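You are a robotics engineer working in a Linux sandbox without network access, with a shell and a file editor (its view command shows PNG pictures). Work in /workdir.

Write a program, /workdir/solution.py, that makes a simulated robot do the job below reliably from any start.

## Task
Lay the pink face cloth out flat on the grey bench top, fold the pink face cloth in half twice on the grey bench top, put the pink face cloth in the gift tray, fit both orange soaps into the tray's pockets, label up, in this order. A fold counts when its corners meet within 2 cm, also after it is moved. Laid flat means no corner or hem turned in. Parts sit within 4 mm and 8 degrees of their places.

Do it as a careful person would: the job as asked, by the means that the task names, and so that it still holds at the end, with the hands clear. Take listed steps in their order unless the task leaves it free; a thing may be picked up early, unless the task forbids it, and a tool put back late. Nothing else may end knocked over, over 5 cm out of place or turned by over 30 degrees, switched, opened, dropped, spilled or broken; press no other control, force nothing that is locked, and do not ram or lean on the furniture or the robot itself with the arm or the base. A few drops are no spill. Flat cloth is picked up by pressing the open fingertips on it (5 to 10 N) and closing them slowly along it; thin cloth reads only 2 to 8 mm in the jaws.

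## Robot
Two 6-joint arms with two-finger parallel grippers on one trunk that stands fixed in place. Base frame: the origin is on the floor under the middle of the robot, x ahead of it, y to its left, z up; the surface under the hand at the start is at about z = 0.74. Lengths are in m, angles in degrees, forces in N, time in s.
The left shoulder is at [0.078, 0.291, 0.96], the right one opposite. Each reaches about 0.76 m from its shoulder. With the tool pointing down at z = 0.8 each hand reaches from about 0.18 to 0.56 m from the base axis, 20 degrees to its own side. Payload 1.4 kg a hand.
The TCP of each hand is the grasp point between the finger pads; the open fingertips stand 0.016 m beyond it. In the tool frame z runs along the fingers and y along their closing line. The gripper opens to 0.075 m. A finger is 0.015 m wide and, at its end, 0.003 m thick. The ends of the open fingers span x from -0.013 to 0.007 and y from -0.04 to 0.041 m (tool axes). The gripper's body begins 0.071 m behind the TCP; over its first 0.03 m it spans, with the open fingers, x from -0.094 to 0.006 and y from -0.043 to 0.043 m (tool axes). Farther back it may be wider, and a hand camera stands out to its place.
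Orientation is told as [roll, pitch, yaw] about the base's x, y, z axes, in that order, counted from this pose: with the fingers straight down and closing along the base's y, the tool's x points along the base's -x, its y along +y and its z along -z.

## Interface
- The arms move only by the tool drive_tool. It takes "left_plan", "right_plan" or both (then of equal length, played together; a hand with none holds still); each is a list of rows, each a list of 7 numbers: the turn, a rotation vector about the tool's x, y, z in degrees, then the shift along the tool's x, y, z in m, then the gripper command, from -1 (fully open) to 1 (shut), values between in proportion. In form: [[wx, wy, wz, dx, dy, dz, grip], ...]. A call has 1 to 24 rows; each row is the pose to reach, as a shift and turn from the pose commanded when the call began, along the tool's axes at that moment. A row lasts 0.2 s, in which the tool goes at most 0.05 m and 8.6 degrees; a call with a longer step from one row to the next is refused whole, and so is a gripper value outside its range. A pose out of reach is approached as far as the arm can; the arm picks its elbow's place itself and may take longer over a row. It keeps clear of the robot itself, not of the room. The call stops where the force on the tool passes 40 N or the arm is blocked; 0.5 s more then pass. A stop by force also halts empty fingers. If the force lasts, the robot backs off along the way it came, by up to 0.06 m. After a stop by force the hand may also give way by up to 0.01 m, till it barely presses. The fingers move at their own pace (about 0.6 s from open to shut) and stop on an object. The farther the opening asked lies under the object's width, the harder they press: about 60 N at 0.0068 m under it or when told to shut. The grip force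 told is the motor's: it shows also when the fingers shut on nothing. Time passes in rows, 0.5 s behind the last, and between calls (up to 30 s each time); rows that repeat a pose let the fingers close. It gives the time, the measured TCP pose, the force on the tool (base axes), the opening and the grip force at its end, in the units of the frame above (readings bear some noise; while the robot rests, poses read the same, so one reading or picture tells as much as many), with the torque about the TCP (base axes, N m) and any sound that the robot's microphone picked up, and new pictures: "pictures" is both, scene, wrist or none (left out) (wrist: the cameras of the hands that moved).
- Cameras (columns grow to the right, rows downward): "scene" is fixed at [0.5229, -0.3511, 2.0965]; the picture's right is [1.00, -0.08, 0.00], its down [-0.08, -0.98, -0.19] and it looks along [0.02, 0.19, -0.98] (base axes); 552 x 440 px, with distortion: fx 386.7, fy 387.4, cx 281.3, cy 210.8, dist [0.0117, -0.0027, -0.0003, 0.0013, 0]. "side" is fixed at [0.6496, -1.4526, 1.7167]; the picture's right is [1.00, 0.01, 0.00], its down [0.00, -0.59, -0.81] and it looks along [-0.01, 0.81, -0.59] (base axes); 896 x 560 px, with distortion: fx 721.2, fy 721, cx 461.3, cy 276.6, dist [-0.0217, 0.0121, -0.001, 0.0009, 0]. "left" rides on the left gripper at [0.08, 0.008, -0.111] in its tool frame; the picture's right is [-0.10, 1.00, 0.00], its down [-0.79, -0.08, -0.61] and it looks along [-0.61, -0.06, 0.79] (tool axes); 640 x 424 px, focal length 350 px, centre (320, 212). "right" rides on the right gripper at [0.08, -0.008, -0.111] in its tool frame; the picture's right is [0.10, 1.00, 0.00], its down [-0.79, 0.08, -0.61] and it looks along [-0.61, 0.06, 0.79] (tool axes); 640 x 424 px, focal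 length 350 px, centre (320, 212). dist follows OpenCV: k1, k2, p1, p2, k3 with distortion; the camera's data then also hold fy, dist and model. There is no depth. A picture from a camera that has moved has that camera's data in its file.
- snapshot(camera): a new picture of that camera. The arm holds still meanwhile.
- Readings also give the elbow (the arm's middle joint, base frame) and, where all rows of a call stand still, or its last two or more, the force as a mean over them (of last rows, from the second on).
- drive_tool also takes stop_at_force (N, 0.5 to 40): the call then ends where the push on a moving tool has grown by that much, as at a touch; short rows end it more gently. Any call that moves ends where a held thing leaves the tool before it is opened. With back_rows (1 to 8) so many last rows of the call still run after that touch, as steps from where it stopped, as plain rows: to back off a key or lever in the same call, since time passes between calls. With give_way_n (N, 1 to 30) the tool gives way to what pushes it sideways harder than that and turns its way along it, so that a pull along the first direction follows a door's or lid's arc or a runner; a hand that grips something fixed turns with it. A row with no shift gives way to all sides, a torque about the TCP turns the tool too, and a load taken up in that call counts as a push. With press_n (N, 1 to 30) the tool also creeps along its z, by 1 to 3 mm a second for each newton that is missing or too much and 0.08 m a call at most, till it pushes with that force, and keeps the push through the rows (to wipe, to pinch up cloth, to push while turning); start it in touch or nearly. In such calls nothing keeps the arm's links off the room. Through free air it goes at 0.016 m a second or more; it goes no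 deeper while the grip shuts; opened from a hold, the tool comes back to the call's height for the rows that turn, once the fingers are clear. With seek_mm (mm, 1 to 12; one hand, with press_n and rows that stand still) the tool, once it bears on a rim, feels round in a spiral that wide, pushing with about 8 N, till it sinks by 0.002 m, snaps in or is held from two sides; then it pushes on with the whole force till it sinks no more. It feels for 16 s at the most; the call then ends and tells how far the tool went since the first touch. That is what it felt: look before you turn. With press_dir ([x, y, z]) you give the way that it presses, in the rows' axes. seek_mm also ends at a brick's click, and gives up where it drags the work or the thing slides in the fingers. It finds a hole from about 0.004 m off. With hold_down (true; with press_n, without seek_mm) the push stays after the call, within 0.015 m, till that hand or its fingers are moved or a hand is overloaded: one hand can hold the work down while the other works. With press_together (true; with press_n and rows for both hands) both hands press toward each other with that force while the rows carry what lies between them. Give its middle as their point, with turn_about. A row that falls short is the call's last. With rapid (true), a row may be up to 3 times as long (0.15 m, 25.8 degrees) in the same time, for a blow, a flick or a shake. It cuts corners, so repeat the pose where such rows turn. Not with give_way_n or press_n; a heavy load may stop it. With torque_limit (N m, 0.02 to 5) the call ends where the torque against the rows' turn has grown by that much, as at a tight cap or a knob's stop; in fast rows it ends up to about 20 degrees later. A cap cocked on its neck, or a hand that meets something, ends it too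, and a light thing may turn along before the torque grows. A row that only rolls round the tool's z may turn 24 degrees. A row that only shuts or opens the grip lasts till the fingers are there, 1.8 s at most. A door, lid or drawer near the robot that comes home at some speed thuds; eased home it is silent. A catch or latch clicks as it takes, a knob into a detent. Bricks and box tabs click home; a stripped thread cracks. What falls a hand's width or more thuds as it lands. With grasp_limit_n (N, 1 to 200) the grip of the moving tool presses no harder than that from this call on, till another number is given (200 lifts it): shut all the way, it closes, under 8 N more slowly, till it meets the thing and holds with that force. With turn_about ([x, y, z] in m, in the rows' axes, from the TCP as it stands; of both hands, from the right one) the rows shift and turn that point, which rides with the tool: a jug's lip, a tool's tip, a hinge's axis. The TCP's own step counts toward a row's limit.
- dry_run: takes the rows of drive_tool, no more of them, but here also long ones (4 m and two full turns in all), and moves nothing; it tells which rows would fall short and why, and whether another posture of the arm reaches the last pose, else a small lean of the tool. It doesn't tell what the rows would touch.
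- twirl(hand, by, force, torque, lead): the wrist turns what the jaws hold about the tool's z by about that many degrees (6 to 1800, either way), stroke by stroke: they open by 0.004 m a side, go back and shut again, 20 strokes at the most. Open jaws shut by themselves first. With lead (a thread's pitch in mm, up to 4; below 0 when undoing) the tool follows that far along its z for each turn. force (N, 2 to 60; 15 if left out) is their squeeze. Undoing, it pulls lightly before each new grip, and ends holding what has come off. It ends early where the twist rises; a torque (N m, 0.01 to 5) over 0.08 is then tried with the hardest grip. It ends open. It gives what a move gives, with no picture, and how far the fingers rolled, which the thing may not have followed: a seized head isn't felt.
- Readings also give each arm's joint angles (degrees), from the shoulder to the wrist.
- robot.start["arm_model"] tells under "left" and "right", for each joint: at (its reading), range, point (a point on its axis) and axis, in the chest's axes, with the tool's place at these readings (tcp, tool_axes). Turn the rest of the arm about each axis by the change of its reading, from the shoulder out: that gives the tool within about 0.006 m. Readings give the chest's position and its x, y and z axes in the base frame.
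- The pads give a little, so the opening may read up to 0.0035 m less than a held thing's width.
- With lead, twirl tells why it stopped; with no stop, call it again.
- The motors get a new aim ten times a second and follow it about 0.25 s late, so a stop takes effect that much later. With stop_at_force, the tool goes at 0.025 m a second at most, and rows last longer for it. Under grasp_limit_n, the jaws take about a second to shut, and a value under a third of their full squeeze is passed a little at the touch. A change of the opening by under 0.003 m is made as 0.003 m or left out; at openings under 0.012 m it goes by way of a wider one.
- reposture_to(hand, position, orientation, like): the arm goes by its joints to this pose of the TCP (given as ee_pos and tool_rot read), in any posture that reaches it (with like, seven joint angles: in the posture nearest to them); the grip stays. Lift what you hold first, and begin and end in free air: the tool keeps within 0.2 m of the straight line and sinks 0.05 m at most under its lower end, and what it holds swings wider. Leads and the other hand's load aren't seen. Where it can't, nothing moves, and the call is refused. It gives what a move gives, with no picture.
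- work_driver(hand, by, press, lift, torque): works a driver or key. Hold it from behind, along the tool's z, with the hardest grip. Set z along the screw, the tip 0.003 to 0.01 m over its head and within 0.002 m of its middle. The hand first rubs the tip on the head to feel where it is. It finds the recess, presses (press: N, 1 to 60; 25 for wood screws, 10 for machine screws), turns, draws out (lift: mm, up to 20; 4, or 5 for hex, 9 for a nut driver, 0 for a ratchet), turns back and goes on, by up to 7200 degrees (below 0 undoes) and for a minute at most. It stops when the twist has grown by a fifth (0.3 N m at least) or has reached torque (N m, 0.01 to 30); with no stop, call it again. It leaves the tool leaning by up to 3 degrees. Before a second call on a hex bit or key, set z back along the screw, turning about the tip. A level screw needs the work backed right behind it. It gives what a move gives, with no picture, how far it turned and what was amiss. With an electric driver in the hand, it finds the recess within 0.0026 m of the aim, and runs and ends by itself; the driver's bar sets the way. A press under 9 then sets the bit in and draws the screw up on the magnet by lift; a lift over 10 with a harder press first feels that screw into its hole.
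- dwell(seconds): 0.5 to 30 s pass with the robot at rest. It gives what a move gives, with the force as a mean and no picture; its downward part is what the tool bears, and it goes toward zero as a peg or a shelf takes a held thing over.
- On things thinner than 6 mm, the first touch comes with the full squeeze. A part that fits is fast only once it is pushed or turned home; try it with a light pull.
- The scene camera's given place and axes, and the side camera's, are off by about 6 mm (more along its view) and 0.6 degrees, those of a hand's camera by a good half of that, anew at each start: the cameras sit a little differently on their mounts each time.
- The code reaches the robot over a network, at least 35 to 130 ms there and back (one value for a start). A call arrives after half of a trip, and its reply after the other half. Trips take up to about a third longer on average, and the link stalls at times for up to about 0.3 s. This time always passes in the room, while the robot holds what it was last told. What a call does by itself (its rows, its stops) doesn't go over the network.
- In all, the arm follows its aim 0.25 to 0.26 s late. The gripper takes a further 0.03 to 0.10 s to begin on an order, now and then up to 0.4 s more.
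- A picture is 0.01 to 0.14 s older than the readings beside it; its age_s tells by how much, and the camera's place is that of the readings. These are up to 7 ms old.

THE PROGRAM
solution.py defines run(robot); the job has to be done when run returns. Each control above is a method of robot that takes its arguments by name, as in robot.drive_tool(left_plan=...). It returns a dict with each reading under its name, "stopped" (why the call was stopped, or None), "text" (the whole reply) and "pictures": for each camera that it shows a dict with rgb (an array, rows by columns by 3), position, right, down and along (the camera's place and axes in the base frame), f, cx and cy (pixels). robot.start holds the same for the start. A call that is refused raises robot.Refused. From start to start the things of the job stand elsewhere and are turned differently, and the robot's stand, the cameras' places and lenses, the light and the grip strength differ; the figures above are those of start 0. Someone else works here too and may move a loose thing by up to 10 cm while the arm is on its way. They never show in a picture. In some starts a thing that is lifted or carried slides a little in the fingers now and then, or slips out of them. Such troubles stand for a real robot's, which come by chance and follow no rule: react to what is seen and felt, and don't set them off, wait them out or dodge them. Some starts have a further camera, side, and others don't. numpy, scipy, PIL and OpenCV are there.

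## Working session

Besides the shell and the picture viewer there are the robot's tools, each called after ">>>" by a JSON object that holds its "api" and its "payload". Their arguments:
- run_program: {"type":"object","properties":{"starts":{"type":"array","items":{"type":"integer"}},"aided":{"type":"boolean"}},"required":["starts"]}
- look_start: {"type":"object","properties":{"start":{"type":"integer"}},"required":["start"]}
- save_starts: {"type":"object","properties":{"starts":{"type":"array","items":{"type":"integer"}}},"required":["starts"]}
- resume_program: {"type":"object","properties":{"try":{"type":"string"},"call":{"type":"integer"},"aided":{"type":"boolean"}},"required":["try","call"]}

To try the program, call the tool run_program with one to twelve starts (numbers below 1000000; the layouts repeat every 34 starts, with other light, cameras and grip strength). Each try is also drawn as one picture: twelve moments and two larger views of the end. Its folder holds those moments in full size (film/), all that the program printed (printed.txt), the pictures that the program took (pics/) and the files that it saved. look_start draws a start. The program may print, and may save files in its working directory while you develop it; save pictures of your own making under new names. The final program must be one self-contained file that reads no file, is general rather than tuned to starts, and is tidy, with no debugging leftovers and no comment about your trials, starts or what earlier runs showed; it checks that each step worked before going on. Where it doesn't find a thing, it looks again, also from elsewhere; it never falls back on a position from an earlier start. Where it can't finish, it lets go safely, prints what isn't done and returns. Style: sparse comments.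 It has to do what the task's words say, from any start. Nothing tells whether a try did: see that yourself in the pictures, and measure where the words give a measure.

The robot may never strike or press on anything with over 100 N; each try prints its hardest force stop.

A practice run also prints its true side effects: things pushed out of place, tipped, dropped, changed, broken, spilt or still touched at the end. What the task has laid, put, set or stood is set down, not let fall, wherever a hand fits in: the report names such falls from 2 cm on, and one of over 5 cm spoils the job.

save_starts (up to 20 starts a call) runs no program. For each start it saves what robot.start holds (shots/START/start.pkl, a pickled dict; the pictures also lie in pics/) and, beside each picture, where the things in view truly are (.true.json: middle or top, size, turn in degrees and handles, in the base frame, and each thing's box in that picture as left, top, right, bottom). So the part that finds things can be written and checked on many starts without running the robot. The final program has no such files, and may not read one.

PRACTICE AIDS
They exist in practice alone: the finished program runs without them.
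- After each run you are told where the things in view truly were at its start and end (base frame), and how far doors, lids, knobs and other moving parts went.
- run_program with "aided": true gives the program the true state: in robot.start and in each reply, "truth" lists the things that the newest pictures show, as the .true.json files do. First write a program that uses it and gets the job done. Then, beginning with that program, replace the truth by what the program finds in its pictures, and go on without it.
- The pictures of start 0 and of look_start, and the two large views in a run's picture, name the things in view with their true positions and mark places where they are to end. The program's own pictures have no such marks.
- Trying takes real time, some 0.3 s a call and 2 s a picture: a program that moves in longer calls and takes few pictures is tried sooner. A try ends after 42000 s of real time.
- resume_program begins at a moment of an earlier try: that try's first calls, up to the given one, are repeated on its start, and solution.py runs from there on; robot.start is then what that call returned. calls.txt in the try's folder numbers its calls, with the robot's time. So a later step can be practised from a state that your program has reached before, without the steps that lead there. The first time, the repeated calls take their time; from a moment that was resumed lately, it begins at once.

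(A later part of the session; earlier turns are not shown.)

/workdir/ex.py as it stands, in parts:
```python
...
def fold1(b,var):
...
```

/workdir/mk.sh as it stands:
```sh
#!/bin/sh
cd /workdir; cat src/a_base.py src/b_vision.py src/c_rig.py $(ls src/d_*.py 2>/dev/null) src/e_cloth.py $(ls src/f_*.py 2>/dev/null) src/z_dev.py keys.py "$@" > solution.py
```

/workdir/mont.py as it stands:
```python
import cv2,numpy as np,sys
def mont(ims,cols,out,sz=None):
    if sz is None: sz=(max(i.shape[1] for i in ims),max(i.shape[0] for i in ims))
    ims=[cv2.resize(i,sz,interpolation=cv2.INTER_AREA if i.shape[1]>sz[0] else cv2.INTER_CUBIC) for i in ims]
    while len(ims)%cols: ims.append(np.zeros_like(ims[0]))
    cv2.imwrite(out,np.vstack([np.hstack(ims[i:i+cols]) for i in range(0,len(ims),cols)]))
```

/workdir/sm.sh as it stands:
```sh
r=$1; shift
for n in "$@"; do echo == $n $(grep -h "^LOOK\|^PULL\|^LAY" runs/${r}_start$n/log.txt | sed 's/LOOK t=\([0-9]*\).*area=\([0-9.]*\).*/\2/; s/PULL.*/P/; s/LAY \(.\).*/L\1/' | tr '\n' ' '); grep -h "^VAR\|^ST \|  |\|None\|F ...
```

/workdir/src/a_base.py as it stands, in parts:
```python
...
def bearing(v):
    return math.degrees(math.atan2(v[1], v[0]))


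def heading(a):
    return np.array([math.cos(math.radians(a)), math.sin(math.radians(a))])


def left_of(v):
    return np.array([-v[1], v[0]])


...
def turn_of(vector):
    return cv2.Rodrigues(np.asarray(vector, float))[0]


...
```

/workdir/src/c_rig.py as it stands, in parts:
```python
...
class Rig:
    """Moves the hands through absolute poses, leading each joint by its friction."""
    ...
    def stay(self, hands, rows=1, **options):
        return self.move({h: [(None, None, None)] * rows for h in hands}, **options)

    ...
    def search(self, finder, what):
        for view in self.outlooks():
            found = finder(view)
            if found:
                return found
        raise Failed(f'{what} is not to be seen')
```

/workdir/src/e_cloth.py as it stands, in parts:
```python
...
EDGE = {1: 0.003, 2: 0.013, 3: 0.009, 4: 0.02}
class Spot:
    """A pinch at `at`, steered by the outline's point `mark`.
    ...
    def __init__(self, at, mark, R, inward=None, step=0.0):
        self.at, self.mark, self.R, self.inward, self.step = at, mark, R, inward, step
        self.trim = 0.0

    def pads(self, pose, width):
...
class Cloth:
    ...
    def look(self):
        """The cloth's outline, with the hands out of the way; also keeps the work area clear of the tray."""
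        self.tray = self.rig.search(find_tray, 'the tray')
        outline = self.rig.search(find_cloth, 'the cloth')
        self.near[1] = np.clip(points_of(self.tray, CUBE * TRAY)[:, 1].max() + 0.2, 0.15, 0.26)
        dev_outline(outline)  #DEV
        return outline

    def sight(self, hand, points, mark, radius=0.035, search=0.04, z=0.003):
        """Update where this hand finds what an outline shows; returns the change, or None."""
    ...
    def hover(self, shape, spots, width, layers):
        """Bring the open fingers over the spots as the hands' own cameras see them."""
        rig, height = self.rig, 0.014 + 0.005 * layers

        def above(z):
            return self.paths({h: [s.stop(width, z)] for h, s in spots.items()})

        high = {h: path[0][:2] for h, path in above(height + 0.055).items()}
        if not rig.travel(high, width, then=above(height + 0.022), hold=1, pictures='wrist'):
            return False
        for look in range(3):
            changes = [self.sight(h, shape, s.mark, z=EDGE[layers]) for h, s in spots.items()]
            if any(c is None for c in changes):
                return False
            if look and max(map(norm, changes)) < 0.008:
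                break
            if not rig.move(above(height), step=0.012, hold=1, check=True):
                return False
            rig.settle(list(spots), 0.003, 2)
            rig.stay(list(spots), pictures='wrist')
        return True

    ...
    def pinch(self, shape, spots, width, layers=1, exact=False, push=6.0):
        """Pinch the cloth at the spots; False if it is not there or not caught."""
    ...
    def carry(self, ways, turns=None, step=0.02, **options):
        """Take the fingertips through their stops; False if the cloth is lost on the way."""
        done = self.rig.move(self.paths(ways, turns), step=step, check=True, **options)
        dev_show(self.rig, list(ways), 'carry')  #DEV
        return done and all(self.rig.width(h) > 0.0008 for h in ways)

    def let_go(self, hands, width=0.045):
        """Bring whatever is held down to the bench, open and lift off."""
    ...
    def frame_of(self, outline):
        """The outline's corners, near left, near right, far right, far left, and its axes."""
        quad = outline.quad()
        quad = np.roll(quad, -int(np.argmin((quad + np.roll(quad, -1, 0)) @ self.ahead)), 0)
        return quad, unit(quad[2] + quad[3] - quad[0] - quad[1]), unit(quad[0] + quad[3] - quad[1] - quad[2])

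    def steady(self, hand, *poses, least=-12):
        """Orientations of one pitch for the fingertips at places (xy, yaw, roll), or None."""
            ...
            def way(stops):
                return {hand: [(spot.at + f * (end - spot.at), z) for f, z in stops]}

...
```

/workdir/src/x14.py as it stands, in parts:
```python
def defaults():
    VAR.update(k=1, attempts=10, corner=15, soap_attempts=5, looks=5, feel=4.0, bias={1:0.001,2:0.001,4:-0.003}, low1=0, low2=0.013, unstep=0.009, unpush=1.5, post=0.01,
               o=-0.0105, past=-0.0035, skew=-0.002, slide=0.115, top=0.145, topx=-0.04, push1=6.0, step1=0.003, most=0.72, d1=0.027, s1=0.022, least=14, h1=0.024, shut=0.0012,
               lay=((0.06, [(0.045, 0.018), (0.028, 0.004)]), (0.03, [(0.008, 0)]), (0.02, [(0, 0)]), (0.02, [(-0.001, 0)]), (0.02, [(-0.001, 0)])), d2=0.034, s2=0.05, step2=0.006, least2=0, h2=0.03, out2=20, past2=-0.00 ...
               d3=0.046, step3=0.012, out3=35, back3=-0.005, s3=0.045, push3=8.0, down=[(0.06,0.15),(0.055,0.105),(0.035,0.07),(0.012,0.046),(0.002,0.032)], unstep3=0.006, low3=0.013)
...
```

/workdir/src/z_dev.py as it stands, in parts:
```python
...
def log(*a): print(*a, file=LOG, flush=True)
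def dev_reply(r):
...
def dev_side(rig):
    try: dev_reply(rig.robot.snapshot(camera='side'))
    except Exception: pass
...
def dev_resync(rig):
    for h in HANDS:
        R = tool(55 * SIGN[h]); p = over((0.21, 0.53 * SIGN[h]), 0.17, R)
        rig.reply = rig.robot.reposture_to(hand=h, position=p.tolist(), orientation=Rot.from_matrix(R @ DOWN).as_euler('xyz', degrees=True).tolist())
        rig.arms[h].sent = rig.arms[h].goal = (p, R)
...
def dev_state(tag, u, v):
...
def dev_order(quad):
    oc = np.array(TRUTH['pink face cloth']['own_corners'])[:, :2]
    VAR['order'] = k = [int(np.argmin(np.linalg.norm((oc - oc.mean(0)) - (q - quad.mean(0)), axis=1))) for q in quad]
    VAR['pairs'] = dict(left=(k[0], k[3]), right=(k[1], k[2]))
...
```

>>> {"api": "run_program", "payload": {"starts": [2,3,12,19,22,26,5,9,10,8,4,33], "aided": true}}

```text
start 2: the program ran to its end; ended at 243 s after 171 calls; force stops 0; side effects: none; picture: runs/028_start2/film.png
truly, at the start (base frame, m): pink face cloth middle [0.692, 0.328, 0.758], its own corners [[0.685, 0.354, 0.743], [0.561, 0.329, 0.745], [0.607, 0.318, 0.764], [0.762, 0.249, 0.743]], 36% lying open; grey bench top top [0.595, -0.13, 0.74], turned -90.0 degrees; gift tray top [0.57, -0.204, 0.745], turned 169.0 degrees; wooden gift tray middle [0.54, -0.198, 0.756], turned 169.0 degrees; lemongrass guest soap middle [0.282, -0.236, 0.754], turned -97.0 degrees; lemongrass guest soap middle [0.273, -0.313, 0.754], turned -97.0 degrees; white soap tray middle [0.277, -0.274, 0.744], turned -97.0 degrees
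truly, at the end (base frame, m): pink face cloth middle [0.572, -0.201, 0.759], its own corners [[0.668, -0.136, 0.771], [0.592, -0.276, 0.777], [0.617, -0.278, 0.763], [0.608, -0.281, 0.748]], 30% lying open; grey bench top top [0.595, -0.13, 0.74], turned -90.0 degrees; gift tray top [0.57, -0.205, 0.745], turned 169.0 degrees; wooden gift tray middle [0.54, -0.199, 0.756], turned 169.0 degrees; lemongrass guest soap middle [0.282, -0.236, 0.754], turned -97.0 degrees; lemongrass guest soap middle [0.273, -0.313, 0.754], turned -97.0 degrees; white soap tray middle [0.277, -0.274, 0.744], turned -97.0 degrees

start 3: the program ran to its end; ended at 424 s after 319 calls; force stops 0; side effects: none; picture: runs/028_start3/film.png
truly, at the start (base frame, m): pink face cloth middle [0.609, 0.209, 0.757], its own corners [[0.583, 0.229, 0.743], [0.484, 0.196, 0.745], [0.522, 0.184, 0.76], [0.68, 0.132, 0.744]], 36% lying open; grey bench top top [0.545, -0.18, 0.74], turned -90.0 degrees; gift tray top [0.497, -0.19, 0.745], turned -136.0 degrees; wooden gift tray middle [0.475, -0.211, 0.756], turned -136.0 degrees; lemongrass guest soap middle [0.235, -0.256, 0.754], turned -84.0 degrees; lemongrass guest soap middle [0.244, -0.333, 0.754], turned -84.0 degrees; white soap tray middle [0.24, -0.295, 0.744], turned -84.0 degrees
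truly, at the end (base frame, m): pink face cloth middle [0.409, 0.065, 0.759], its own corners [[0.512, 0.04, 0.747], [0.466, 0.029, 0.76], [0.478, 0.025, 0.751], [0.482, 0.029, 0.743]], 22% lying open; grey bench top top [0.545, -0.18, 0.74], turned -90.0 degrees; gift tray top [0.497, -0.19, 0.745], turned -136.0 degrees; wooden gift tray middle [0.475, -0.212, 0.756], turned -136.0 degrees; lemongrass guest soap middle [0.435, -0.315, 0.771], turned -46.0 degrees; lemongrass guest soap middle [0.372, -0.248, 0.771], turned -46.0 degrees; white soap tray middle [0.24, -0.294, 0.744], turned -84.0 degrees

start 12: the program ran to its end; ended at 285 s after 218 calls; force stops 0; side effects: none; picture: runs/028_start12/film.png
truly, at the start (base frame, m): pink face cloth middle [0.586, 0.335, 0.757], its own corners [[0.568, 0.353, 0.743], [0.461, 0.325, 0.745], [0.501, 0.309, 0.765], [0.659, 0.258, 0.744]], 37% lying open; grey bench top top [0.545, -0.08, 0.74], turned -90.0 degrees; gift tray top [0.424, -0.212, 0.745], turned -77.0 degrees; wooden gift tray middle [0.431, -0.242, 0.756], turned -77.0 degrees; lemongrass guest soap middle [0.242, -0.153, 0.754], turned -98.0 degrees; lemongrass guest soap middle [0.231, -0.231, 0.754], turned -98.0 degrees; white soap tray middle [0.236, -0.192, 0.744], turned -98.0 degrees
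truly, at the end (base frame, m): pink face cloth middle [0.415, -0.212, 0.766], its own corners [[0.371, -0.269, 0.781], [0.362, -0.245, 0.786], [0.364, -0.27, 0.778], [0.382, -0.272, 0.791]], 21% lying open; grey bench top top [0.545, -0.08, 0.74], turned -90.0 degrees; gift tray top [0.44, -0.167, 0.745], turned -76.0 degrees; wooden gift tray middle [0.448, -0.197, 0.756], turned -76.0 degrees; lemongrass guest soap middle [0.242, -0.153, 0.754], turned -98.0 degrees; lemongrass guest soap middle [0.231, -0.231, 0.754], turned -98.0 degrees; white soap tray middle [0.236, -0.192, 0.744], turned -98.0 degrees

start 19: the program ran to its end; ended at 259 s after 198 calls; force stops 0; side effects: none; picture: runs/028_start19/film.png
truly, at the start (base frame, m): pink face cloth middle [0.591, 0.442, 0.758], its own corners [[0.572, 0.466, 0.743], [0.465, 0.441, 0.745], [0.5, 0.43, 0.762], [0.657, 0.361, 0.743]], 37% lying open; grey bench top top [0.595, -0.03, 0.74], turned -90.0 degrees; gift tray top [0.479, -0.28, 0.745], turned 72.0 degrees; wooden gift tray middle [0.488, -0.251, 0.756], turned 72.0 degrees; lemongrass guest soap middle [0.292, -0.131, 0.754], turned -100.0 degrees; lemongrass guest soap middle [0.278, -0.208, 0.754], turned -100.0 degrees; white soap tray middle [0.285, -0.17, 0.744], turned -100.0 degrees
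truly, at the end (base frame, m): pink face cloth middle [0.503, -0.283, 0.761], its own corners [[0.547, -0.341, 0.784], [0.523, -0.375, 0.748], [0.531, -0.364, 0.759], [0.532, -0.355, 0.774]], 26% lying open; grey bench top top [0.595, -0.03, 0.74], turned -90.0 degrees; gift tray top [0.479, -0.28, 0.745], turned 72.0 degrees; wooden gift tray middle [0.488, -0.251, 0.756], turned 72.0 degrees; lemongrass guest soap middle [0.292, -0.131, 0.754], turned -100.0 degrees; lemongrass guest soap middle [0.278, -0.208, 0.754], turned -100.0 degrees; white soap tray middle [0.285, -0.17, 0.744], turned -100.0 degrees

start 22: the program ran to its end; ended at 467 s after 320 calls; force stops 0; side effects: none; picture: runs/028_start22/film.png
truly, at the start (base frame, m): pink face cloth middle [0.577, 0.281, 0.757], its own corners [[0.554, 0.291, 0.743], [0.449, 0.281, 0.745], [0.486, 0.268, 0.76], [0.64, 0.197, 0.743]], 36% lying open; grey bench top top [0.545, -0.13, 0.74], turned -90.0 degrees; gift tray top [0.484, -0.338, 0.745], turned 144.0 degrees; wooden gift tray middle [0.459, -0.32, 0.756], turned 144.0 degrees; lemongrass guest soap middle [0.24, -0.231, 0.754], turned -90.0 degrees; lemongrass guest soap middle [0.24, -0.309, 0.754], turned -90.0 degrees; white soap tray middle [0.24, -0.27, 0.744], turned -90.0 degrees
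truly, at the end (base frame, m): pink face cloth middle [0.515, -0.344, 0.761], its own corners [[0.525, -0.417, 0.77], [0.519, -0.435, 0.748], [0.528, -0.424, 0.754], [0.519, -0.425, 0.758]], 25% lying open; grey bench top top [0.545, -0.13, 0.74], turned -90.0 degrees; gift tray top [0.483, -0.338, 0.745], turned 144.0 degrees; wooden gift tray middle [0.458, -0.32, 0.756], turned 144.0 degrees; lemongrass guest soap middle [0.35, -0.299, 0.771], turned -126.0 degrees; lemongrass guest soap middle [0.404, -0.225, 0.771], turned -126.0 degrees; white soap tray middle [0.24, -0.27, 0.744], turned -90.0 degrees

start 26: the program ran to its end; ended at 270 s after 157 calls; force stops 0; side effects: none; picture: runs/028_start26/film.png
truly, at the start (base frame, m): pink face cloth middle [0.571, 0.231, 0.758], its own corners [[0.551, 0.254, 0.743], [0.446, 0.227, 0.745], [0.48, 0.222, 0.762], [0.642, 0.149, 0.743]], 35% lying open; grey bench top top [0.545, -0.18, 0.74], turned -90.0 degrees; gift tray top [0.415, -0.39, 0.745], turned 76.0 degrees; wooden gift tray middle [0.422, -0.36, 0.756], turned 76.0 degrees; lemongrass guest soap middle [0.237, -0.279, 0.754], turned -95.0 degrees; lemongrass guest soap middle [0.231, -0.356, 0.754], turned -95.0 degrees; white soap tray middle [0.234, -0.317, 0.744], turned -95.0 degrees
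truly, at the end (base frame, m): pink face cloth middle [0.407, 0.225, 0.749], its own corners [[0.462, 0.335, 0.743], [0.257, 0.246, 0.748], [0.304, 0.279, 0.761], [0.485, 0.09, 0.744]], 53% lying open; grey bench top top [0.545, -0.18, 0.74], turned -90.0 degrees; gift tray top [0.415, -0.39, 0.745], turned 76.0 degrees; wooden gift tray middle [0.422, -0.36, 0.756], turned 76.0 degrees; lemongrass guest soap middle [0.237, -0.279, 0.754], turned -95.0 degrees; lemongrass guest soap middle [0.231, -0.356, 0.754], turned -95.0 degrees; white soap tray middle [0.234, -0.317, 0.744], turned -95.0 degrees

start 5: the program ran to its end; ended at 259 s after 202 calls; force stops 0; side effects: none; picture: runs/028_start5/film.png
truly, at the start (base frame, m): pink face cloth middle [0.594, 0.407, 0.757], its own corners [[0.586, 0.433, 0.743], [0.467, 0.4, 0.745], [0.505, 0.36, 0.759], [0.668, 0.336, 0.743]], 39% lying open; grey bench top top [0.595, -0.03, 0.74], turned -90.0 degrees; gift tray top [0.557, -0.186, 0.745], turned -109.0 degrees; wooden gift tray middle [0.547, -0.215, 0.756], turned -109.0 degrees; lemongrass guest soap middle [0.295, -0.103, 0.754], turned -91.0 degrees; lemongrass guest soap middle [0.294, -0.181, 0.754], turned -91.0 degrees; white soap tray middle [0.295, -0.142, 0.744], turned -91.0 degrees
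truly, at the end (base frame, m): pink face cloth middle [0.575, -0.205, 0.76], its own corners [[0.669, -0.148, 0.778], [0.613, -0.265, 0.779], [0.605, -0.299, 0.764], [0.599, -0.288, 0.748]], 31% lying open; grey bench top top [0.595, -0.03, 0.74], turned -90.0 degrees; gift tray top [0.557, -0.186, 0.745], turned -109.0 degrees; wooden gift tray middle [0.547, -0.215, 0.756], turned -109.0 degrees; lemongrass guest soap middle [0.295, -0.103, 0.754], turned -91.0 degrees; lemongrass guest soap middle [0.294, -0.181, 0.754], turned -91.0 degrees; white soap tray middle [0.295, -0.142, 0.744], turned -91.0 degrees

start 9: the program ran to its end; ended at 437 s after 306 calls; force stops 0; side effects: none; picture: runs/028_start9/film.png
truly, at the start (base frame, m): pink face cloth middle [0.583, 0.406, 0.758], its own corners [[0.58, 0.433, 0.743], [0.454, 0.407, 0.745], [0.494, 0.385, 0.762], [0.651, 0.328, 0.743]], 37% lying open; grey bench top top [0.595, -0.03, 0.74], turned -90.0 degrees; gift tray top [0.553, -0.059, 0.745], turned -146.0 degrees; wooden gift tray middle [0.527, -0.076, 0.756], turned -146.0 degrees; lemongrass guest soap middle [0.293, -0.106, 0.754], turned -103.0 degrees; lemongrass guest soap middle [0.276, -0.182, 0.754], turned -103.0 degrees; white soap tray middle [0.285, -0.144, 0.744], turned -103.0 degrees
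truly, at the end (base frame, m): pink face cloth middle [0.576, -0.08, 0.763], its own corners [[0.562, -0.147, 0.778], [0.557, -0.164, 0.775], [0.573, -0.164, 0.778], [0.552, -0.099, 0.747]], 25% lying open; grey bench top top [0.595, -0.03, 0.74], turned -90.0 degrees; gift tray top [0.553, -0.059, 0.745], turned -146.0 degrees; wooden gift tray middle [0.528, -0.076, 0.756], turned -146.0 degrees; lemongrass guest soap middle [0.471, -0.17, 0.771], turned -56.0 degrees; lemongrass guest soap middle [0.419, -0.093, 0.771], turned -56.0 degrees; white soap tray middle [0.285, -0.144, 0.744], turned -103.0 degrees

start 10: the program ran to its end; ended at 266 s after 200 calls; force stops 0; side effects: none; picture: runs/028_start10/film.png
truly, at the start (base frame, m): pink face cloth middle [0.613, 0.449, 0.758], its own corners [[0.604, 0.473, 0.743], [0.485, 0.457, 0.745], [0.521, 0.416, 0.761], [0.678, 0.367, 0.743]], 39% lying open; grey bench top top [0.595, -0.03, 0.74], turned -90.0 degrees; gift tray top [0.557, -0.184, 0.745], turned -140.0 degrees; wooden gift tray middle [0.534, -0.204, 0.756], turned -140.0 degrees; lemongrass guest soap middle [0.284, -0.128, 0.754], turned -98.0 degrees; lemongrass guest soap middle [0.274, -0.206, 0.754], turned -98.0 degrees; white soap tray middle [0.279, -0.167, 0.744], turned -98.0 degrees
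truly, at the end (base frame, m): pink face cloth middle [0.575, -0.203, 0.761], its own corners [[0.584, -0.277, 0.785], [0.579, -0.291, 0.784], [0.574, -0.284, 0.76], [0.564, -0.283, 0.748]], 26% lying open; grey bench top top [0.595, -0.03, 0.74], turned -90.0 degrees; gift tray top [0.557, -0.184, 0.745], turned -140.0 degrees; wooden gift tray middle [0.534, -0.204, 0.756], turned -140.0 degrees; lemongrass guest soap middle [0.284, -0.128, 0.754], turned -98.0 degrees; lemongrass guest soap middle [0.274, -0.206, 0.754], turned -98.0 degrees; white soap tray middle [0.279, -0.167, 0.744], turned -98.0 degrees

start 8: the program ran to its end; ended at 241 s after 183 calls; force stops 0; side effects: none; picture: runs/028_start8/film.png
truly, at the start (base frame, m): pink face cloth middle [0.598, 0.228, 0.756], its own corners [[0.598, 0.267, 0.743], [0.469, 0.212, 0.75], [0.531, 0.127, 0.745], [0.693, 0.175, 0.744]], 43% lying open; grey bench top top [0.545, -0.18, 0.74], turned -90.0 degrees; gift tray top [0.481, -0.342, 0.745], turned 159.0 degrees; wooden gift tray middle [0.452, -0.33, 0.756], turned 159.0 degrees; lemongrass guest soap middle [0.235, -0.284, 0.754], turned -98.0 degrees; lemongrass guest soap middle [0.224, -0.362, 0.754], turned -98.0 degrees; white soap tray middle [0.23, -0.323, 0.744], turned -98.0 degrees
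truly, at the end (base frame, m): pink face cloth middle [0.498, -0.345, 0.761], its own corners [[0.537, -0.411, 0.768], [0.53, -0.423, 0.763], [0.531, -0.417, 0.756], [0.524, -0.431, 0.748]], 25% lying open; grey bench top top [0.545, -0.18, 0.74], turned -90.0 degrees; gift tray top [0.481, -0.342, 0.745], turned 159.0 degrees; wooden gift tray middle [0.452, -0.33, 0.756], turned 159.0 degrees; lemongrass guest soap middle [0.235, -0.284, 0.754], turned -98.0 degrees; lemongrass guest soap middle [0.224, -0.362, 0.754], turned -98.0 degrees; white soap tray middle [0.23, -0.323, 0.744], turned -98.0 degrees

start 4: the program ran to its end; ended at 319 s after 231 calls; force stops 0; side effects: none; picture: runs/028_start4/film.png
truly, at the start (base frame, m): pink face cloth middle [0.625, 0.208, 0.755], its own corners [[0.624, 0.242, 0.742], [0.502, 0.247, 0.746], [0.527, 0.112, 0.743], [0.686, 0.118, 0.743]], 48% lying open; grey bench top top [0.545, -0.18, 0.74], turned -90.0 degrees; gift tray top [0.438, -0.208, 0.745], turned -79.0 degrees; wooden gift tray middle [0.444, -0.238, 0.756], turned -79.0 degrees; lemongrass guest soap middle [0.237, -0.267, 0.754], turned -87.0 degrees; lemongrass guest soap middle [0.241, -0.345, 0.754], turned -87.0 degrees; white soap tray middle [0.239, -0.306, 0.744], turned -87.0 degrees
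truly, at the end (base frame, m): pink face cloth middle [0.499, -0.194, 0.76], its own corners [[0.468, -0.267, 0.766], [0.453, -0.26, 0.765], [0.454, -0.258, 0.755], [0.445, -0.255, 0.748]], 26% lying open; grey bench top top [0.545, -0.18, 0.74], turned -90.0 degrees; gift tray top [0.489, -0.176, 0.745], turned -77.0 degrees; wooden gift tray middle [0.497, -0.206, 0.756], turned -77.0 degrees; lemongrass guest soap middle [0.565, -0.293, 0.771], turned 13.0 degrees; lemongrass guest soap middle [0.475, -0.315, 0.771], turned -167.0 degrees; white soap tray middle [0.239, -0.306, 0.744], turned -87.0 degrees

start 33: the program ran to its end; ended at 393 s after 268 calls; force stops 0; side effects: none; picture: runs/028_start33/film.png
truly, at the start (base frame, m): pink face cloth middle [0.558, 0.271, 0.756], its own corners [[0.548, 0.295, 0.743], [0.43, 0.263, 0.745], [0.481, 0.191, 0.752], [0.643, 0.202, 0.743]], 40% lying open; grey bench top top [0.545, -0.13, 0.74], turned -90.0 degrees; gift tray top [0.461, -0.246, 0.745], turned -119.0 degrees; wooden gift tray middle [0.445, -0.273, 0.756], turned -119.0 degrees; lemongrass guest soap middle [0.232, -0.236, 0.754], turned -103.0 degrees; lemongrass guest soap middle [0.214, -0.312, 0.754], turned -103.0 degrees; white soap tray middle [0.223, -0.274, 0.744], turned -103.0 degrees
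truly, at the end (base frame, m): pink face cloth middle [0.475, -0.247, 0.761], its own corners [[0.52, -0.323, 0.772], [0.499, -0.328, 0.768], [0.491, -0.322, 0.755], [0.493, -0.316, 0.748]], 26% lying open; grey bench top top [0.545, -0.13, 0.74], turned -90.0 degrees; gift tray top [0.461, -0.246, 0.745], turned -119.0 degrees; wooden gift tray middle [0.445, -0.273, 0.756], turned -119.0 degrees; lemongrass guest soap middle [0.232, -0.236, 0.754], turned -103.0 degrees; lemongrass guest soap middle [0.214, -0.312, 0.754], turned -103.0 degrees; white soap tray middle [0.223, -0.274, 0.744], turned -103.0 degrees
```

```bash
cd /workdir; W=105 sh sm.sh 028 2 3 12 19 22 26 5 9 10 8 4 33 | grep -v "^ST watch\|^ST strip\|^ST pack\|^ST tray\|^ST low\|^VAR"
```

```text
== 2 0.37 P 0.77 Lc 0.97 0.50 0.33 0.29
ST fold1 B-A[-1, -8] C-D[2, -11] z [3, 16, 17, 5] A [456, -5] D [443, 263] top 29 t=125
NOTE again
ST fold2 B[-1, -7] C[-17, 2] D[36, 103] max=117 z [3, 14, 19, 3] A [450, -5] top 39 t=193
ST held B[-3, -2] C[-18, -9] D[53, 101] max=117 z [3, 10, 40, 3] A [444, 117] top 40 t=223
ST down B[-3, -4] C[-17, -13] D[37, 122] max=145 z [27, 41, 71, 32] A [644, -120] top 71 t=233
ST stow B-A[8, 5] C-D[-46, -153] z [8, 23, 37, 31] A [653, -150] D [682, 4] top 55 t=243
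off centre -0.001 0.003 20 area 0.295
== 3 0.37 P 0.59 P 0.72 P 0.77 P 0.90 Le 1.02 0.52 0.36 0.21 0.21
  | [stopped in row 3 (left hand): the held thing left the tool; the commanded pose is now the measured o
NOTE again
NOTE again
ST fold1 B-A[-6, -2] C-D[-9, -8] z [5, 15, 18, 3] A [480, -26] D [478, 238] top 23 t=200
NOTE again
ST fold2 B-A[-6, -2] C-D[-52, -178] z [4, 14, 30, 3] A [486, -27] D [520, 159] top 35 t=264
NOTE again
ST fold2 B[-4, -4] C[-16, 2] D[31, 8] max=47 z [3, 11, 20, 7] A [482, -26] top 52 t=321
  sight right None [-22.   2.] 0.85
ST stow B[0, -6] C[-11, -12] D[13, 29] max=47 z [3, 11, 20, 7] A [314, 367] top 52 t=335
off centre -0.236 0.109 -24 area 0.214
== 12 0.38 P 0.38 P 0.38 P 0.54 P 0.59 Le 1.01 0.54 0.29 0.22
  sight left None [0. 0.] 0.3
  sight left None [0. 0.] 0.29
NOTE again
NOTE again
  sight right None [19. 25.] 0.96
ST fold1 B-A[-28, -7] C-D[-6, -13] z [3, 11, 11, 3] A [520, -76] D [511, 191] top 22 t=155
  post None
ST fold2 B[-27, -6] C[-3, 2] D[7, 10] max=38 z [3, 11, 9, 16] A [525, -76] top 35 t=222
  tray None
  sight right None [-2. 29.] 0.82
ST held B[-19, 6] C[7, 4] D[12, -7] max=34 z [6, 20, 20, 46] A [515, -42] top 46 t=256
ST down B[-21, 9] C[5, 9] D[17, 6] max=37 z [27, 40, 42, 67] A [335, 329] top 67 t=266
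ST stow B[-25, 4] C[1, 7] D[6, 17] max=34 z [38, 46, 41, 51] A [350, 288] top 62 t=275
off centre 0.03 -0.041 -7 area 0.222
== 19 0.37 P 0.89 P 0.97 Le 1.02 0.52 0.28 0.26
ST fold1 B-A[-9, -7] C-D[4, -14] z [3, 9, 9, 3] A [485, -19] D [473, 246] top 17 t=139
ST fold2 B[-7, -6] C[-10, 4] D[-4, 23] max=30 z [3, 10, 19, 25] A [483, -23] top 39 t=200
ST held B[-6, -4] C[0, 6] D[6, 20] max=26 z [3, 5, 31, 31] A [482, 12] top 38 t=229
ST down B[7, 11] C[13, 23] D[20, 37] max=42 z [20, 29, 57, 57] A [610, -171] top 57 t=239
ST stow B[4, 13] C[2, 22] D[12, 40] max=42 z [8, 19, 34, 44] A [615, -188] top 50 t=247
off centre 0.021 -0.005 -3 area 0.26
== 22 0.36 P 0.54 P 0.60 Le 0.64 Le 0.64 Le 0.65 Le 0.94 Le 1.00 0.52 0.27 0.25
NOTE doubled
NOTE doubled
NOTE doubled
ST fold1 B-A[-12, -6] C-D[-3, -12] z [3, 13, 21, 3] A [473, 26] D [470, 295] top 21 t=258
ST fold2 B[-12, -5] C[-18, -4] D[-20, 7] max=21 z [3, 11, 17, 26] A [471, 2] top 41 t=327
NOTE again
ST held B[-10, 7] C[-10, 5] D[-13, 4] max=14 z [3, 8, 15, 38] A [460, 65] top 40 t=362
ST down B[0, 15] C[-2, 13] D[-4, 17] max=17 z [23, 31, 39, 65] A [672, -39] top 65 t=373
ST stow B[1, 14] C[-6, 8] D[-6, 18] max=19 z [8, 14, 18, 30] A [675, -55] top 47 t=382
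off centre 0.03 0.006 1 area 0.247
== 26 0.36 P 0.41 P 0.71 Le 0.74 Le 0.77 P 0.67 P 0.73 P 0.53 P 0.49 P 0.50 P
NOTE doubled
NOTE doubled
  | EXC Traceback (most recent call last):
    raise Failed(the cloth does not lie flat)
<run_path>.Failed: the cloth does not lie flat
== 5 0.41 P 0.78 P 0.87 Le 1.03 0.52 0.30 0.33
ST fold1 B-A[6, -1] C-D[1, -2] z [3, 16, 16, 3] A [475, -54] D [473, 213] top 25 t=134
  sight left None [-10.   6.] 0.8
ST fold2 B[6, -2] C[13, 23] D[10, 41] max=43 z [3, 13, 18, 25] A [479, -91] top 41 t=198
ST held B[7, -2] C[15, 16] D[15, 33] max=36 z [5, 14, 28, 26] A [482, 0] top 48 t=228
ST down B[8, -1] C[18, 18] D[28, 130] max=133 z [30, 37, 48, 34] A [653, -54] top 69 t=237
ST stow B-A[9, -9] C-D[-16, -129] z [8, 24, 39, 38] A [659, -83] D [681, 72] top 54 t=246
off centre 0.029 -0.011 3 area 0.325
== 9 0.39 P 0.80 P 0.82 Lc 0.81 Lc 0.97 0.52 0.28 0.25
  | [stopped in row 7 (right hand): the held thing left the tool; the commanded pose is now the measured 
NOTE doubled
ST fold1 B-A[6, -11] C-D[17, -10] z [3, 11, 12, 3] A [436, 183] D [422, 446] top 25 t=183
ST fold2 B[5, -11] C[-10, -14] D[-25, 2] max=32 z [3, 11, 16, 26] A [426, 163] top 42 t=258
NOTE again
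NOTE again
ST held B[5, -10] C[-6, -9] D[-15, -3] max=21 z [3, 3, 9, 40] A [382, 253] top 40 t=298
ST down B[61, -18] C[46, -20] D[36, -9] max=64 z [8, 33, 36, 65] A [389, 404] top 65 t=307
ST stow B[66, -19] C[57, -32] D[45, -18] max=68 z [7, 38, 35, 38] A [390, 403] top 48 t=317
off centre 0.03 0.006 13 area 0.249
== 10 0.39 P 0.81 P 0.87 Le 1.02 0.52 0.27 0.27
ST fold1 B-A[3, -5] C-D[4, -8] z [3, 16, 8, 3] A [479, -2] D [475, 265] top 27 t=135
ST fold2 B[3, -5] C[11, 3] D[-2, 14] max=20 z [3, 9, 22, 24] A [476, -41] top 41 t=200
NOTE again
ST held B[1, -5] C[18, -5] D[6, 2] max=19 z [3, 6, 28, 29] A [483, 19] top 45 t=236
ST down B[18, 7] C[28, 9] D[17, 17] max=30 z [28, 32, 57, 56] A [556, 272] top 60 t=246
ST stow B[7, 7] C[16, 7] D[8, 19] max=21 z [8, 20, 44, 45] A [576, 257] top 50 t=255
off centre 0.03 -0.004 7 area 0.267
== 8 0.44 P 0.79 Le 1.04 0.52 0.27 0.25
ST fold1 B-A[-6, -8] C-D[-4, -9] z [3, 16, 13, 4] A [524, -54] D [522, 207] top 22 t=122
ST fold2 B[-5, -8] C[-5, -7] D[-5, 7] max=15 z [3, 9, 19, 26] A [539, -53] top 37 t=188
ST held B[-6, 1] C[-3, -4] D[2, 4] max=9 z [3, 8, 14, 34] A [530, -50] top 42 t=210
ST down B[0, 5] C[3, 0] D[5, 8] max=10 z [28, 36, 45, 65] A [642, -195] top 65 t=220
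ST stow B[2, 16] C[3, 10] D[5, 23] max=24 z [8, 16, 23, 28] A [642, -219] top 50 t=229
off centre 0.014 0.001 4 area 0.254
== 4 0.49 P 0.75 Le 1.01 0.52 0.27 0.25
ST fold1 B-A[-12, -3] C-D[-11, -9] z [3, 12, 13, 3] A [497, -49] D [491, 219] top 21 t=103
  sight left None [-18.   5.] 0.95
ST fold2 B[-11, -2] C[-12, 0] D[-2, 11] max=16 z [3, 12, 23, 24] A [501, -49] top 39 t=169
NOTE again
ST held B[-12, 2] C[-2, -1] D[7, 11] max=21 z [3, 7, 34, 35] A [506, -5] top 41 t=208
ST down B[-2, 11] C[4, 10] D[16, 23] max=28 z [24, 32, 60, 58] A [348, 385] top 60 t=217
ST stow B[5, 9] C[7, 7] D[17, 20] max=26 z [8, 15, 25, 26] A [350, 375] top 49 t=226
off centre 0.018 0.006 10 area 0.254
== 33 0.40 P 0.67 Lc 0.67 Lc 0.66 P 0.72 Le 0.80 Le 0.81 Le 1.01 0.51 0.29 0.28
NOTE doubled
NOTE doubled
NOTE doubled
NOTE doubled
ST fold1 B-A[-3, -1] C-D[-20, -4] z [3, 14, 19, 5] A [492, -26] D [500, 240] top 26 t=273
ST fold2 B[-2, -2] C[8, 5] D[24, 24] max=36 z [3, 10, 14, 18] A [522, -32] top 37 t=342
  sight right None [-5. 19.] 0.85
ST held B[2, 1] C[17, -5] D[34, 11] max=35 z [3, 10, 26, 29] A [522, -69] top 39 t=363
ST down B[3, 4] C[16, 1] D[31, 14] max=34 z [21, 35, 56, 56] A [581, -21] top 61 t=373
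ST stow B[1, -6] C[11, -8] D[27, 7] max=29 z [8, 15, 28, 32] A [585, -34] top 51 t=381
off centre 0.021 -0.001 5 area 0.278
```

```bash
cd /workdir; cat > f1v.py <<'E'
import sys,re,glob,os,cv2,numpy as np
from mont import mont
def calls(d): return [(int(l.split()[0]),float(l.split()[1])) for l in open(d+'/calls.txt')]
def pics(d,h): return [int(os.path.basename(f)[:3]) for f in sorted(glob.glob(f'{d}/pics/*_{h}.png'))]
if __name__=='__main__':
    run=sys.argv[1]; ims=[]
    for a in sys.argv[2:]:
        n,h=a[:-1],dict(l='left',r='right')[a[-1]]; d=f'runs/{run}_start{n}'; L=open(d+'/log.txt').read()
        L=L[L.rindex('FOLD1'):]; t0=float(re.search(r'pinch +t=(\d+)',L)[1]); t1=float(re.search(r'ST fold1.*t=(\d+)',L)[1]); T=dict(calls(d))
        P=pics(d,h); pre=[k for k in P if T[k]<t0-1][-1]; post=[k for k in P if t0-1<=T[k]<t1]
        low='TR low' in L[:L.index('ST fold1')]
        for k in (pre,post[0],post[-4 if low else -2],post[-2] if low else post[-1]):
            im=cv2.imread(f'{d}/pics/{k:03d}_{h}.png')[::-1,::-1][170:400,190:490].copy(); cv2.putText(im,f'{a} {k}',(3,14),0,0.5,(0,0,255),1); ims.append(im)
    mont(ims,4,'v/m0.png',(330,253))
E
python3 f1v.py 028 33l 9l 22r 4l 10l; for n in 33 9 4 10; do echo == $n; awk '/^FOLD1/{f=1} /^ST fold1/{f=0} f' runs/028_start$n/log.txt | grep "gauge l\|^TR pinch\|^TR placed\|^TR low\|^TR pinned\|^TR open\|BITE" | sed 's/| R tip.*//; s/,//g'; done
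```

```text
== 33
  gauge l in=-2.0 side=0.6 level=0.2
TR pinch L tip [345 266 1] C [342 282 3] D [585 295 6] sh [5 13] 
BITE l gauged 25 true 21 r gauged 28 true 20
TR placed L tip [452 256 25] C [449 270 26] D [483 283 6] sh [9 12] 
TR low L tip [452 256 11] C [449 270 13] D [482 283 6] sh [9 12] 
TR pinned L tip [466 262 15] C [462 268 19] D [482 273 5] sh [9 12] 
TR open L tip [471 262 61] C [464 267 19] D [483 273 5] sh [9 12] 
== 9
  gauge l in=-2.5 side=-2.0 level=3.0
TR pinch L tip [328 348 5] C [316 363 9] D [566 370 3] sh [-3 3] 
BITE l gauged 25 true 15 r gauged 26 true 22
TR placed L tip [441 340 24] C [430 353 28] D [467 371 3] sh [10 8] 
TR low L tip [439 343 12] C [428 356 18] D [470 370 3] sh [10 8] 
TR pinned L tip [459 345 19] C [466 351 42] D [491 365 3] sh [10 8] 
TR open L tip [461 344 60] C [506 352 12] D [491 365 3] sh [10 8] 
== 4
  gauge l in=-1.6 side=0.4 level=2.3
TR pinch L tip [340 222 4] C [339 236 2] D [588 245 3] sh [-8 7] 
BITE l gauged 25 true 16 r gauged 24 true 21
TR placed L tip [453 220 25] C [455 234 27] D [483 250 3] sh [0 15] 
TR open L tip [476 222 54] C [473 240 13] D [483 250 3] sh [0 15] 
== 10
  gauge l in=2.7 side=-1.4 level=1.5
TR pinch L tip [343 256 4] C [336 279 10] D [573 293 3] sh [-2 -11] 
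BITE l gauged 29 true 28 r gauged 27 true 23
TR placed L tip [436 254 25] C [430 277 32] D [466 290 3] sh [-1 -5] 
TR open L tip [461 255 54] C [470 282 8] D [466 290 3] sh [-1 -5] Traceback (most recent call last):
  File "/workdir/f1v.py", line 10, in <module>
    P=pics(d,h); pre=[k for k in P if T[k]<t0-1][-1]; post=[k for k in P if t0-1<=T[k]<t1]
                                      ~^^^
KeyError: 0
```

View /workdir/v/m0.png

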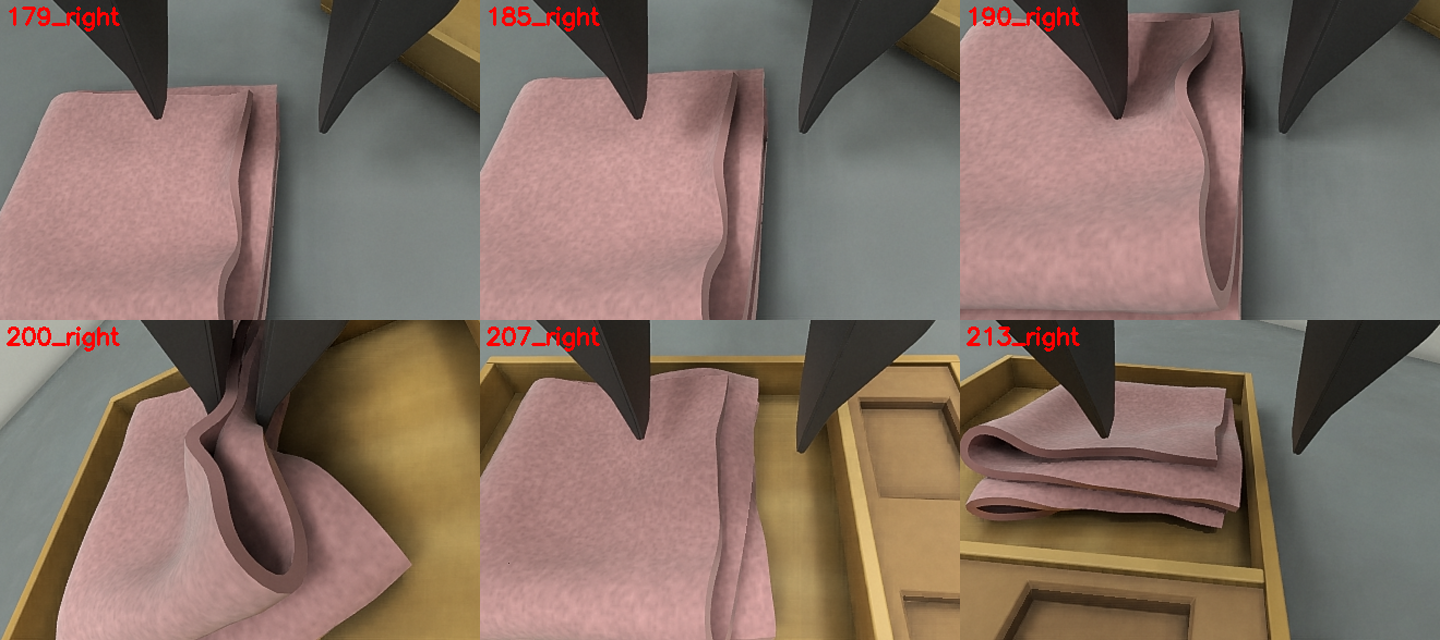

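```bash
cd /workdir; sed -i 's/T=dict(calls(d))/T=dict(calls(d)); T[0]=0/' f1v.py; python3 f1v.py 028 33l 9l 4l 10l && echo ok
```

```text
ok
```

View /workdir/v/m0.png

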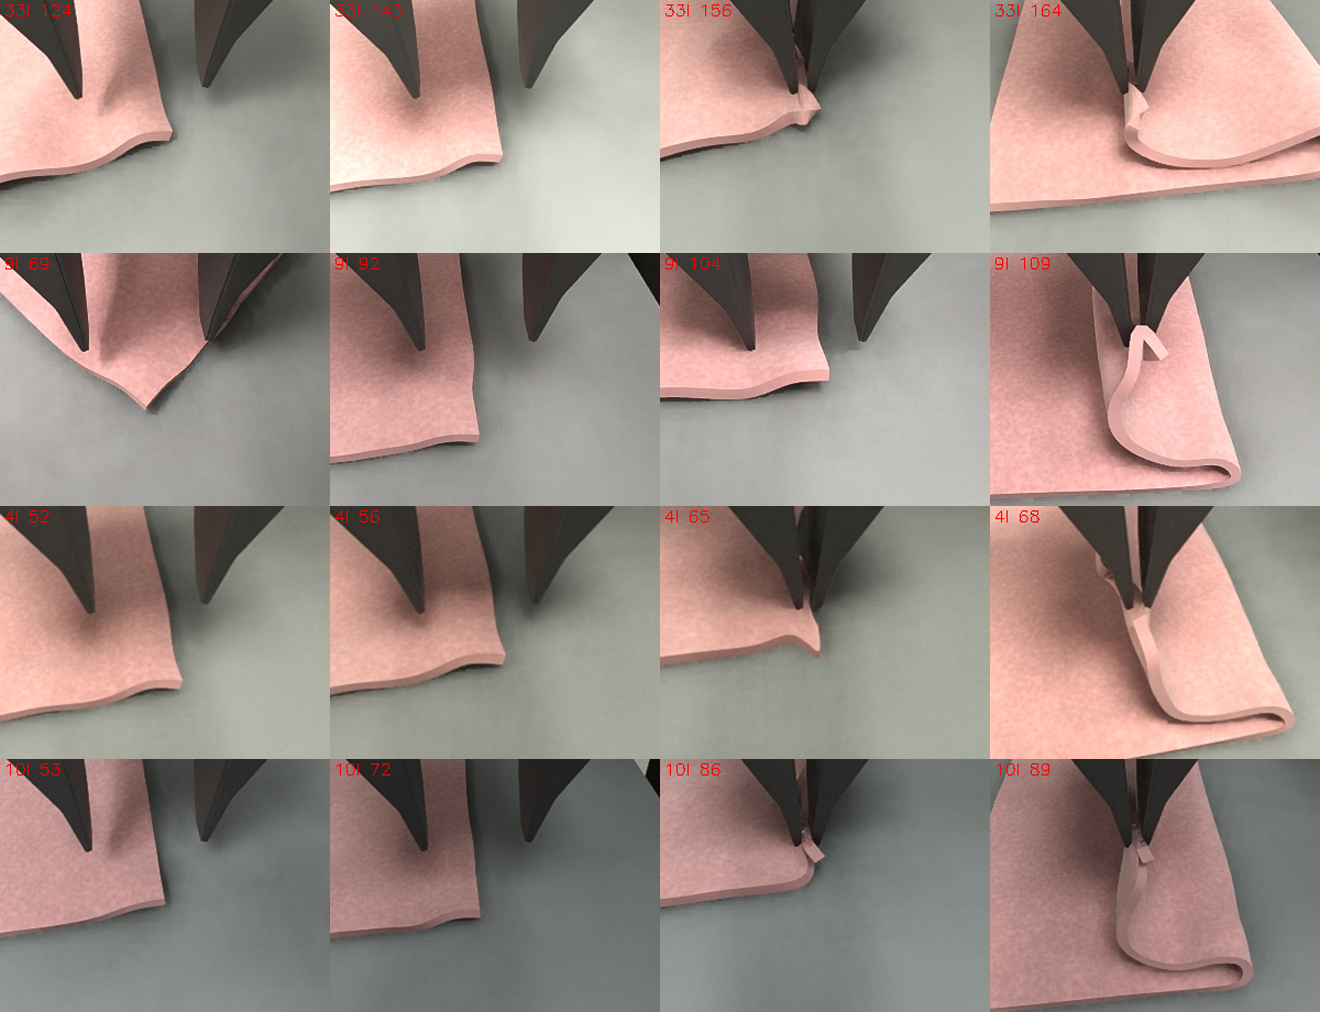

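```bash
cd /workdir; cp src/e_cloth.py v/e_cloth_028.py; grep -n "def stow" -A14 v/e_cloth_014.py | cut -c1-150 | head -30; python3 - <<'E'
s=open('src/e_cloth.py').read()
s=s.replace("        self.trim = 0.0\n","        self.trim, self.radius = 0.0, 0.035\n")
s=s.replace("changes = [self.sight(h, shape, s.mark, z=EDGE[layers]) for h, s in spots.items()]","changes = [self.sight(h, shape, s.mark, s.radius, z=EDGE[layers]) for h, s in spots.items()]")
open('src/e_cloth.py','w').write(s)
E
cat > src/x19.py <<'E'
def halve(job, quad, places, yaws, way, span, layers, least, lean, push, end):
    """pinch at places, lift, lay down moving along `way`"""
    rig=job.rig; spots={}; leant={}
    for h,at in places.items():
        roll=lean*np.sign(-way@heading(yaws[h]+90))
        turns=job.steady(h,(at,yaws[h],0),(at+end*way,yaws[h],roll),least=least); log('  pitch',h,turns and round(math.degrees(math.asin(-turns[0][2,0]))))
        spots[h]=Spot(at,at,turns[0]); spots[h].radius=0.16; leant[h]=turn_of(math.radians(lean)*np.r_[left_of(way),0])@turns[0]
    U=VAR['uv']
    if job.pinch(quad,spots,span,layers,push=push):
        rig.stay(list(spots),pictures='wrist'); dev_state('pinch',*U)
        W=lambda stops:{h:[(s.at+(end+x)*way,*r) for x,*r in stops] for h,s in spots.items()}
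        job.carry(W([(-end,0.04),(-0.06,0.1),(-0.085,0.135)]),{h:s.R for h,s in spots.items()},hold=3,pictures='wrist'); dev_state('hang',*U); dev_side(rig)
        job.carry(W([(-0.085,0.112),(-0.06,0.085),(-0.035,0.055),(-0.012,0.028),(0,0.006+0.005*layers)]),leant,0.015,hold=1,pictures='wrist'); dev_state('down',*U)
        w=0.018+0.008*layers; k=math.sin(math.radians(lean)); z=0.006+0.005*layers
        job.carry(W([(0.002,z+0.002,w*0.6),(0.004,z+0.006,w),(0.004+0.04*k,z+0.03,w),(0.01+0.05*k,z+0.06,w)]),leant,0.012,pictures='wrist'); dev_state('open',*U)
    job.let_go(list(spots))
def centre_lift(job,o,hand,span,push,force):
    q,u,v=job.frame_of(o); at=q.mean(0); rig=job.rig; U=VAR['uv']
    R=job.steady(hand,(at,bearing(u),0),least=0)[0]; s=Spot(at,at,R); s.radius=0.08
    rig.stay([hand],grasp_limit_n=force)
    if job.pinch(q,{hand:s},span,4,push=push):
        rig.stay([hand],pictures='wrist'); dev_state('pinch',*U)
        job.carry({hand:[(at,0.05),(at,0.12)]},{hand:R},hold=3,pictures='wrist'); dev_state('hang',*U); dev_side(rig)
        job.carry({hand:[(at,0.05),(at,0.02)]},{hand:R},0.012,hold=1,pictures='wrist'); dev_state('down',*U)
        job.carry({hand:[(at,0.014,w) for w in np.linspace(0.025,span,7)]},{hand:R},0.012,hold=1,push=2,pictures='wrist'); dev_state('open',*U)
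    job.let_go([hand],span); rig.stay([hand],grasp_limit_n=200)
def main(robot):
    dev_reply(robot.start); defaults()
    rig=Rig(robot); dev_resync(rig); job=Cloth(rig)
    o=job.look(); q,u,v=job.frame_of(o); dev_order(q); VAR['uv']=u,v; log(q.round(3).tolist())
    halve(job,q,dict(left=(q[0]+q[3])/2-0.035*v,right=(q[1]+q[2])/2+0.035*v),dict(left=bearing(-v),right=bearing(v)),-u,0.05,1,14,35,7,0.06)
    o=job.look(); q,u,v=job.frame_of(o); dev_state('fold1',u,v)
    halve(job,q,dict(left=q.mean(0)),dict(left=bearing(u)),v,0.07,2,0,40,8,0.06)
    o=job.look(); q,u,v=job.frame_of(o); dev_state('fold2',u,v)
    centre_lift(job,o,'left',0.075,8,200); o=job.look(); dev_state('relaid',u,v)
E
./mk.sh src/x14.py src/x19.py; SEQ="[2,3,4,4]" python3 fake.py 4; grep EXC -A8 log.txt | cut -c1-200; grep "pitch" log.txt
```

```text
388:    def stow(self, outline):
389-        """Take the packet by its spine and draw it down into the tray."""
390-        log('STOW')  #DEV
391-        rig, hand = self.rig, 'right'
392-        quad, u, v = self.frame_of(outline)
393-        bite, width, lean = VAR['d3'], 0.062, VAR['lean3']
394-        edge = (quad[1] + quad[2]) / 2
395-        options = grasps(hand, edge + 0.02 * v + self.shift[hand], along(v, lean)[:1], 5)
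396-        if not options:
397-            raise Failed('the folded cloth is out of reach')
398-        spot = edge_spot(edge, v, bite, width, options[0][1], edge + 0.03 * u)
399-        overhang = (quad.mean(0) - spot.at) @ v + 0.003
400-        azimuth = bearing(self.tray[0] - base_of(hand)) + 35
401-
402-        def down(tray, stops):
4 89.39999999999998
  pitch left 14
  pitch right 14
  pitch left 0
```

>>> {"api": "resume_program", "payload": {"try": "014_start4", "call": 44, "aided": true}}

```text
start 4: the program ran to its end; ended at 155 s after 65 calls; force stops 0; side effects: none; picture: runs/029_start4/film.png
truly, at the start (base frame, m): pink face cloth middle [0.625, 0.208, 0.755], its own corners [[0.624, 0.242, 0.742], [0.502, 0.247, 0.746], [0.527, 0.112, 0.743], [0.686, 0.118, 0.743]], 48% lying open; grey bench top top [0.545, -0.18, 0.74], turned -90.0 degrees; gift tray top [0.438, -0.208, 0.745], turned -79.0 degrees; wooden gift tray middle [0.444, -0.238, 0.756], turned -79.0 degrees; lemongrass guest soap middle [0.237, -0.267, 0.754], turned -87.0 degrees; lemongrass guest soap middle [0.241, -0.345, 0.754], turned -87.0 degrees; white soap tray middle [0.239, -0.306, 0.744], turned -87.0 degrees
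truly, at the end (base frame, m): pink face cloth middle [0.388, 0.162, 0.758], its own corners [[0.447, 0.141, 0.743], [0.405, 0.138, 0.744], [0.384, 0.087, 0.748], [0.453, 0.126, 0.743]], 28% lying open; grey bench top top [0.545, -0.18, 0.74], turned -90.0 degrees; gift tray top [0.438, -0.208, 0.745], turned -79.0 degrees; wooden gift tray middle [0.444, -0.238, 0.756], turned -79.0 degrees; lemongrass guest soap middle [0.237, -0.267, 0.754], turned -87.0 degrees; lemongrass guest soap middle [0.241, -0.345, 0.754], turned -87.0 degrees; white soap tray middle [0.239, -0.306, 0.744], turned -87.0 degrees
```

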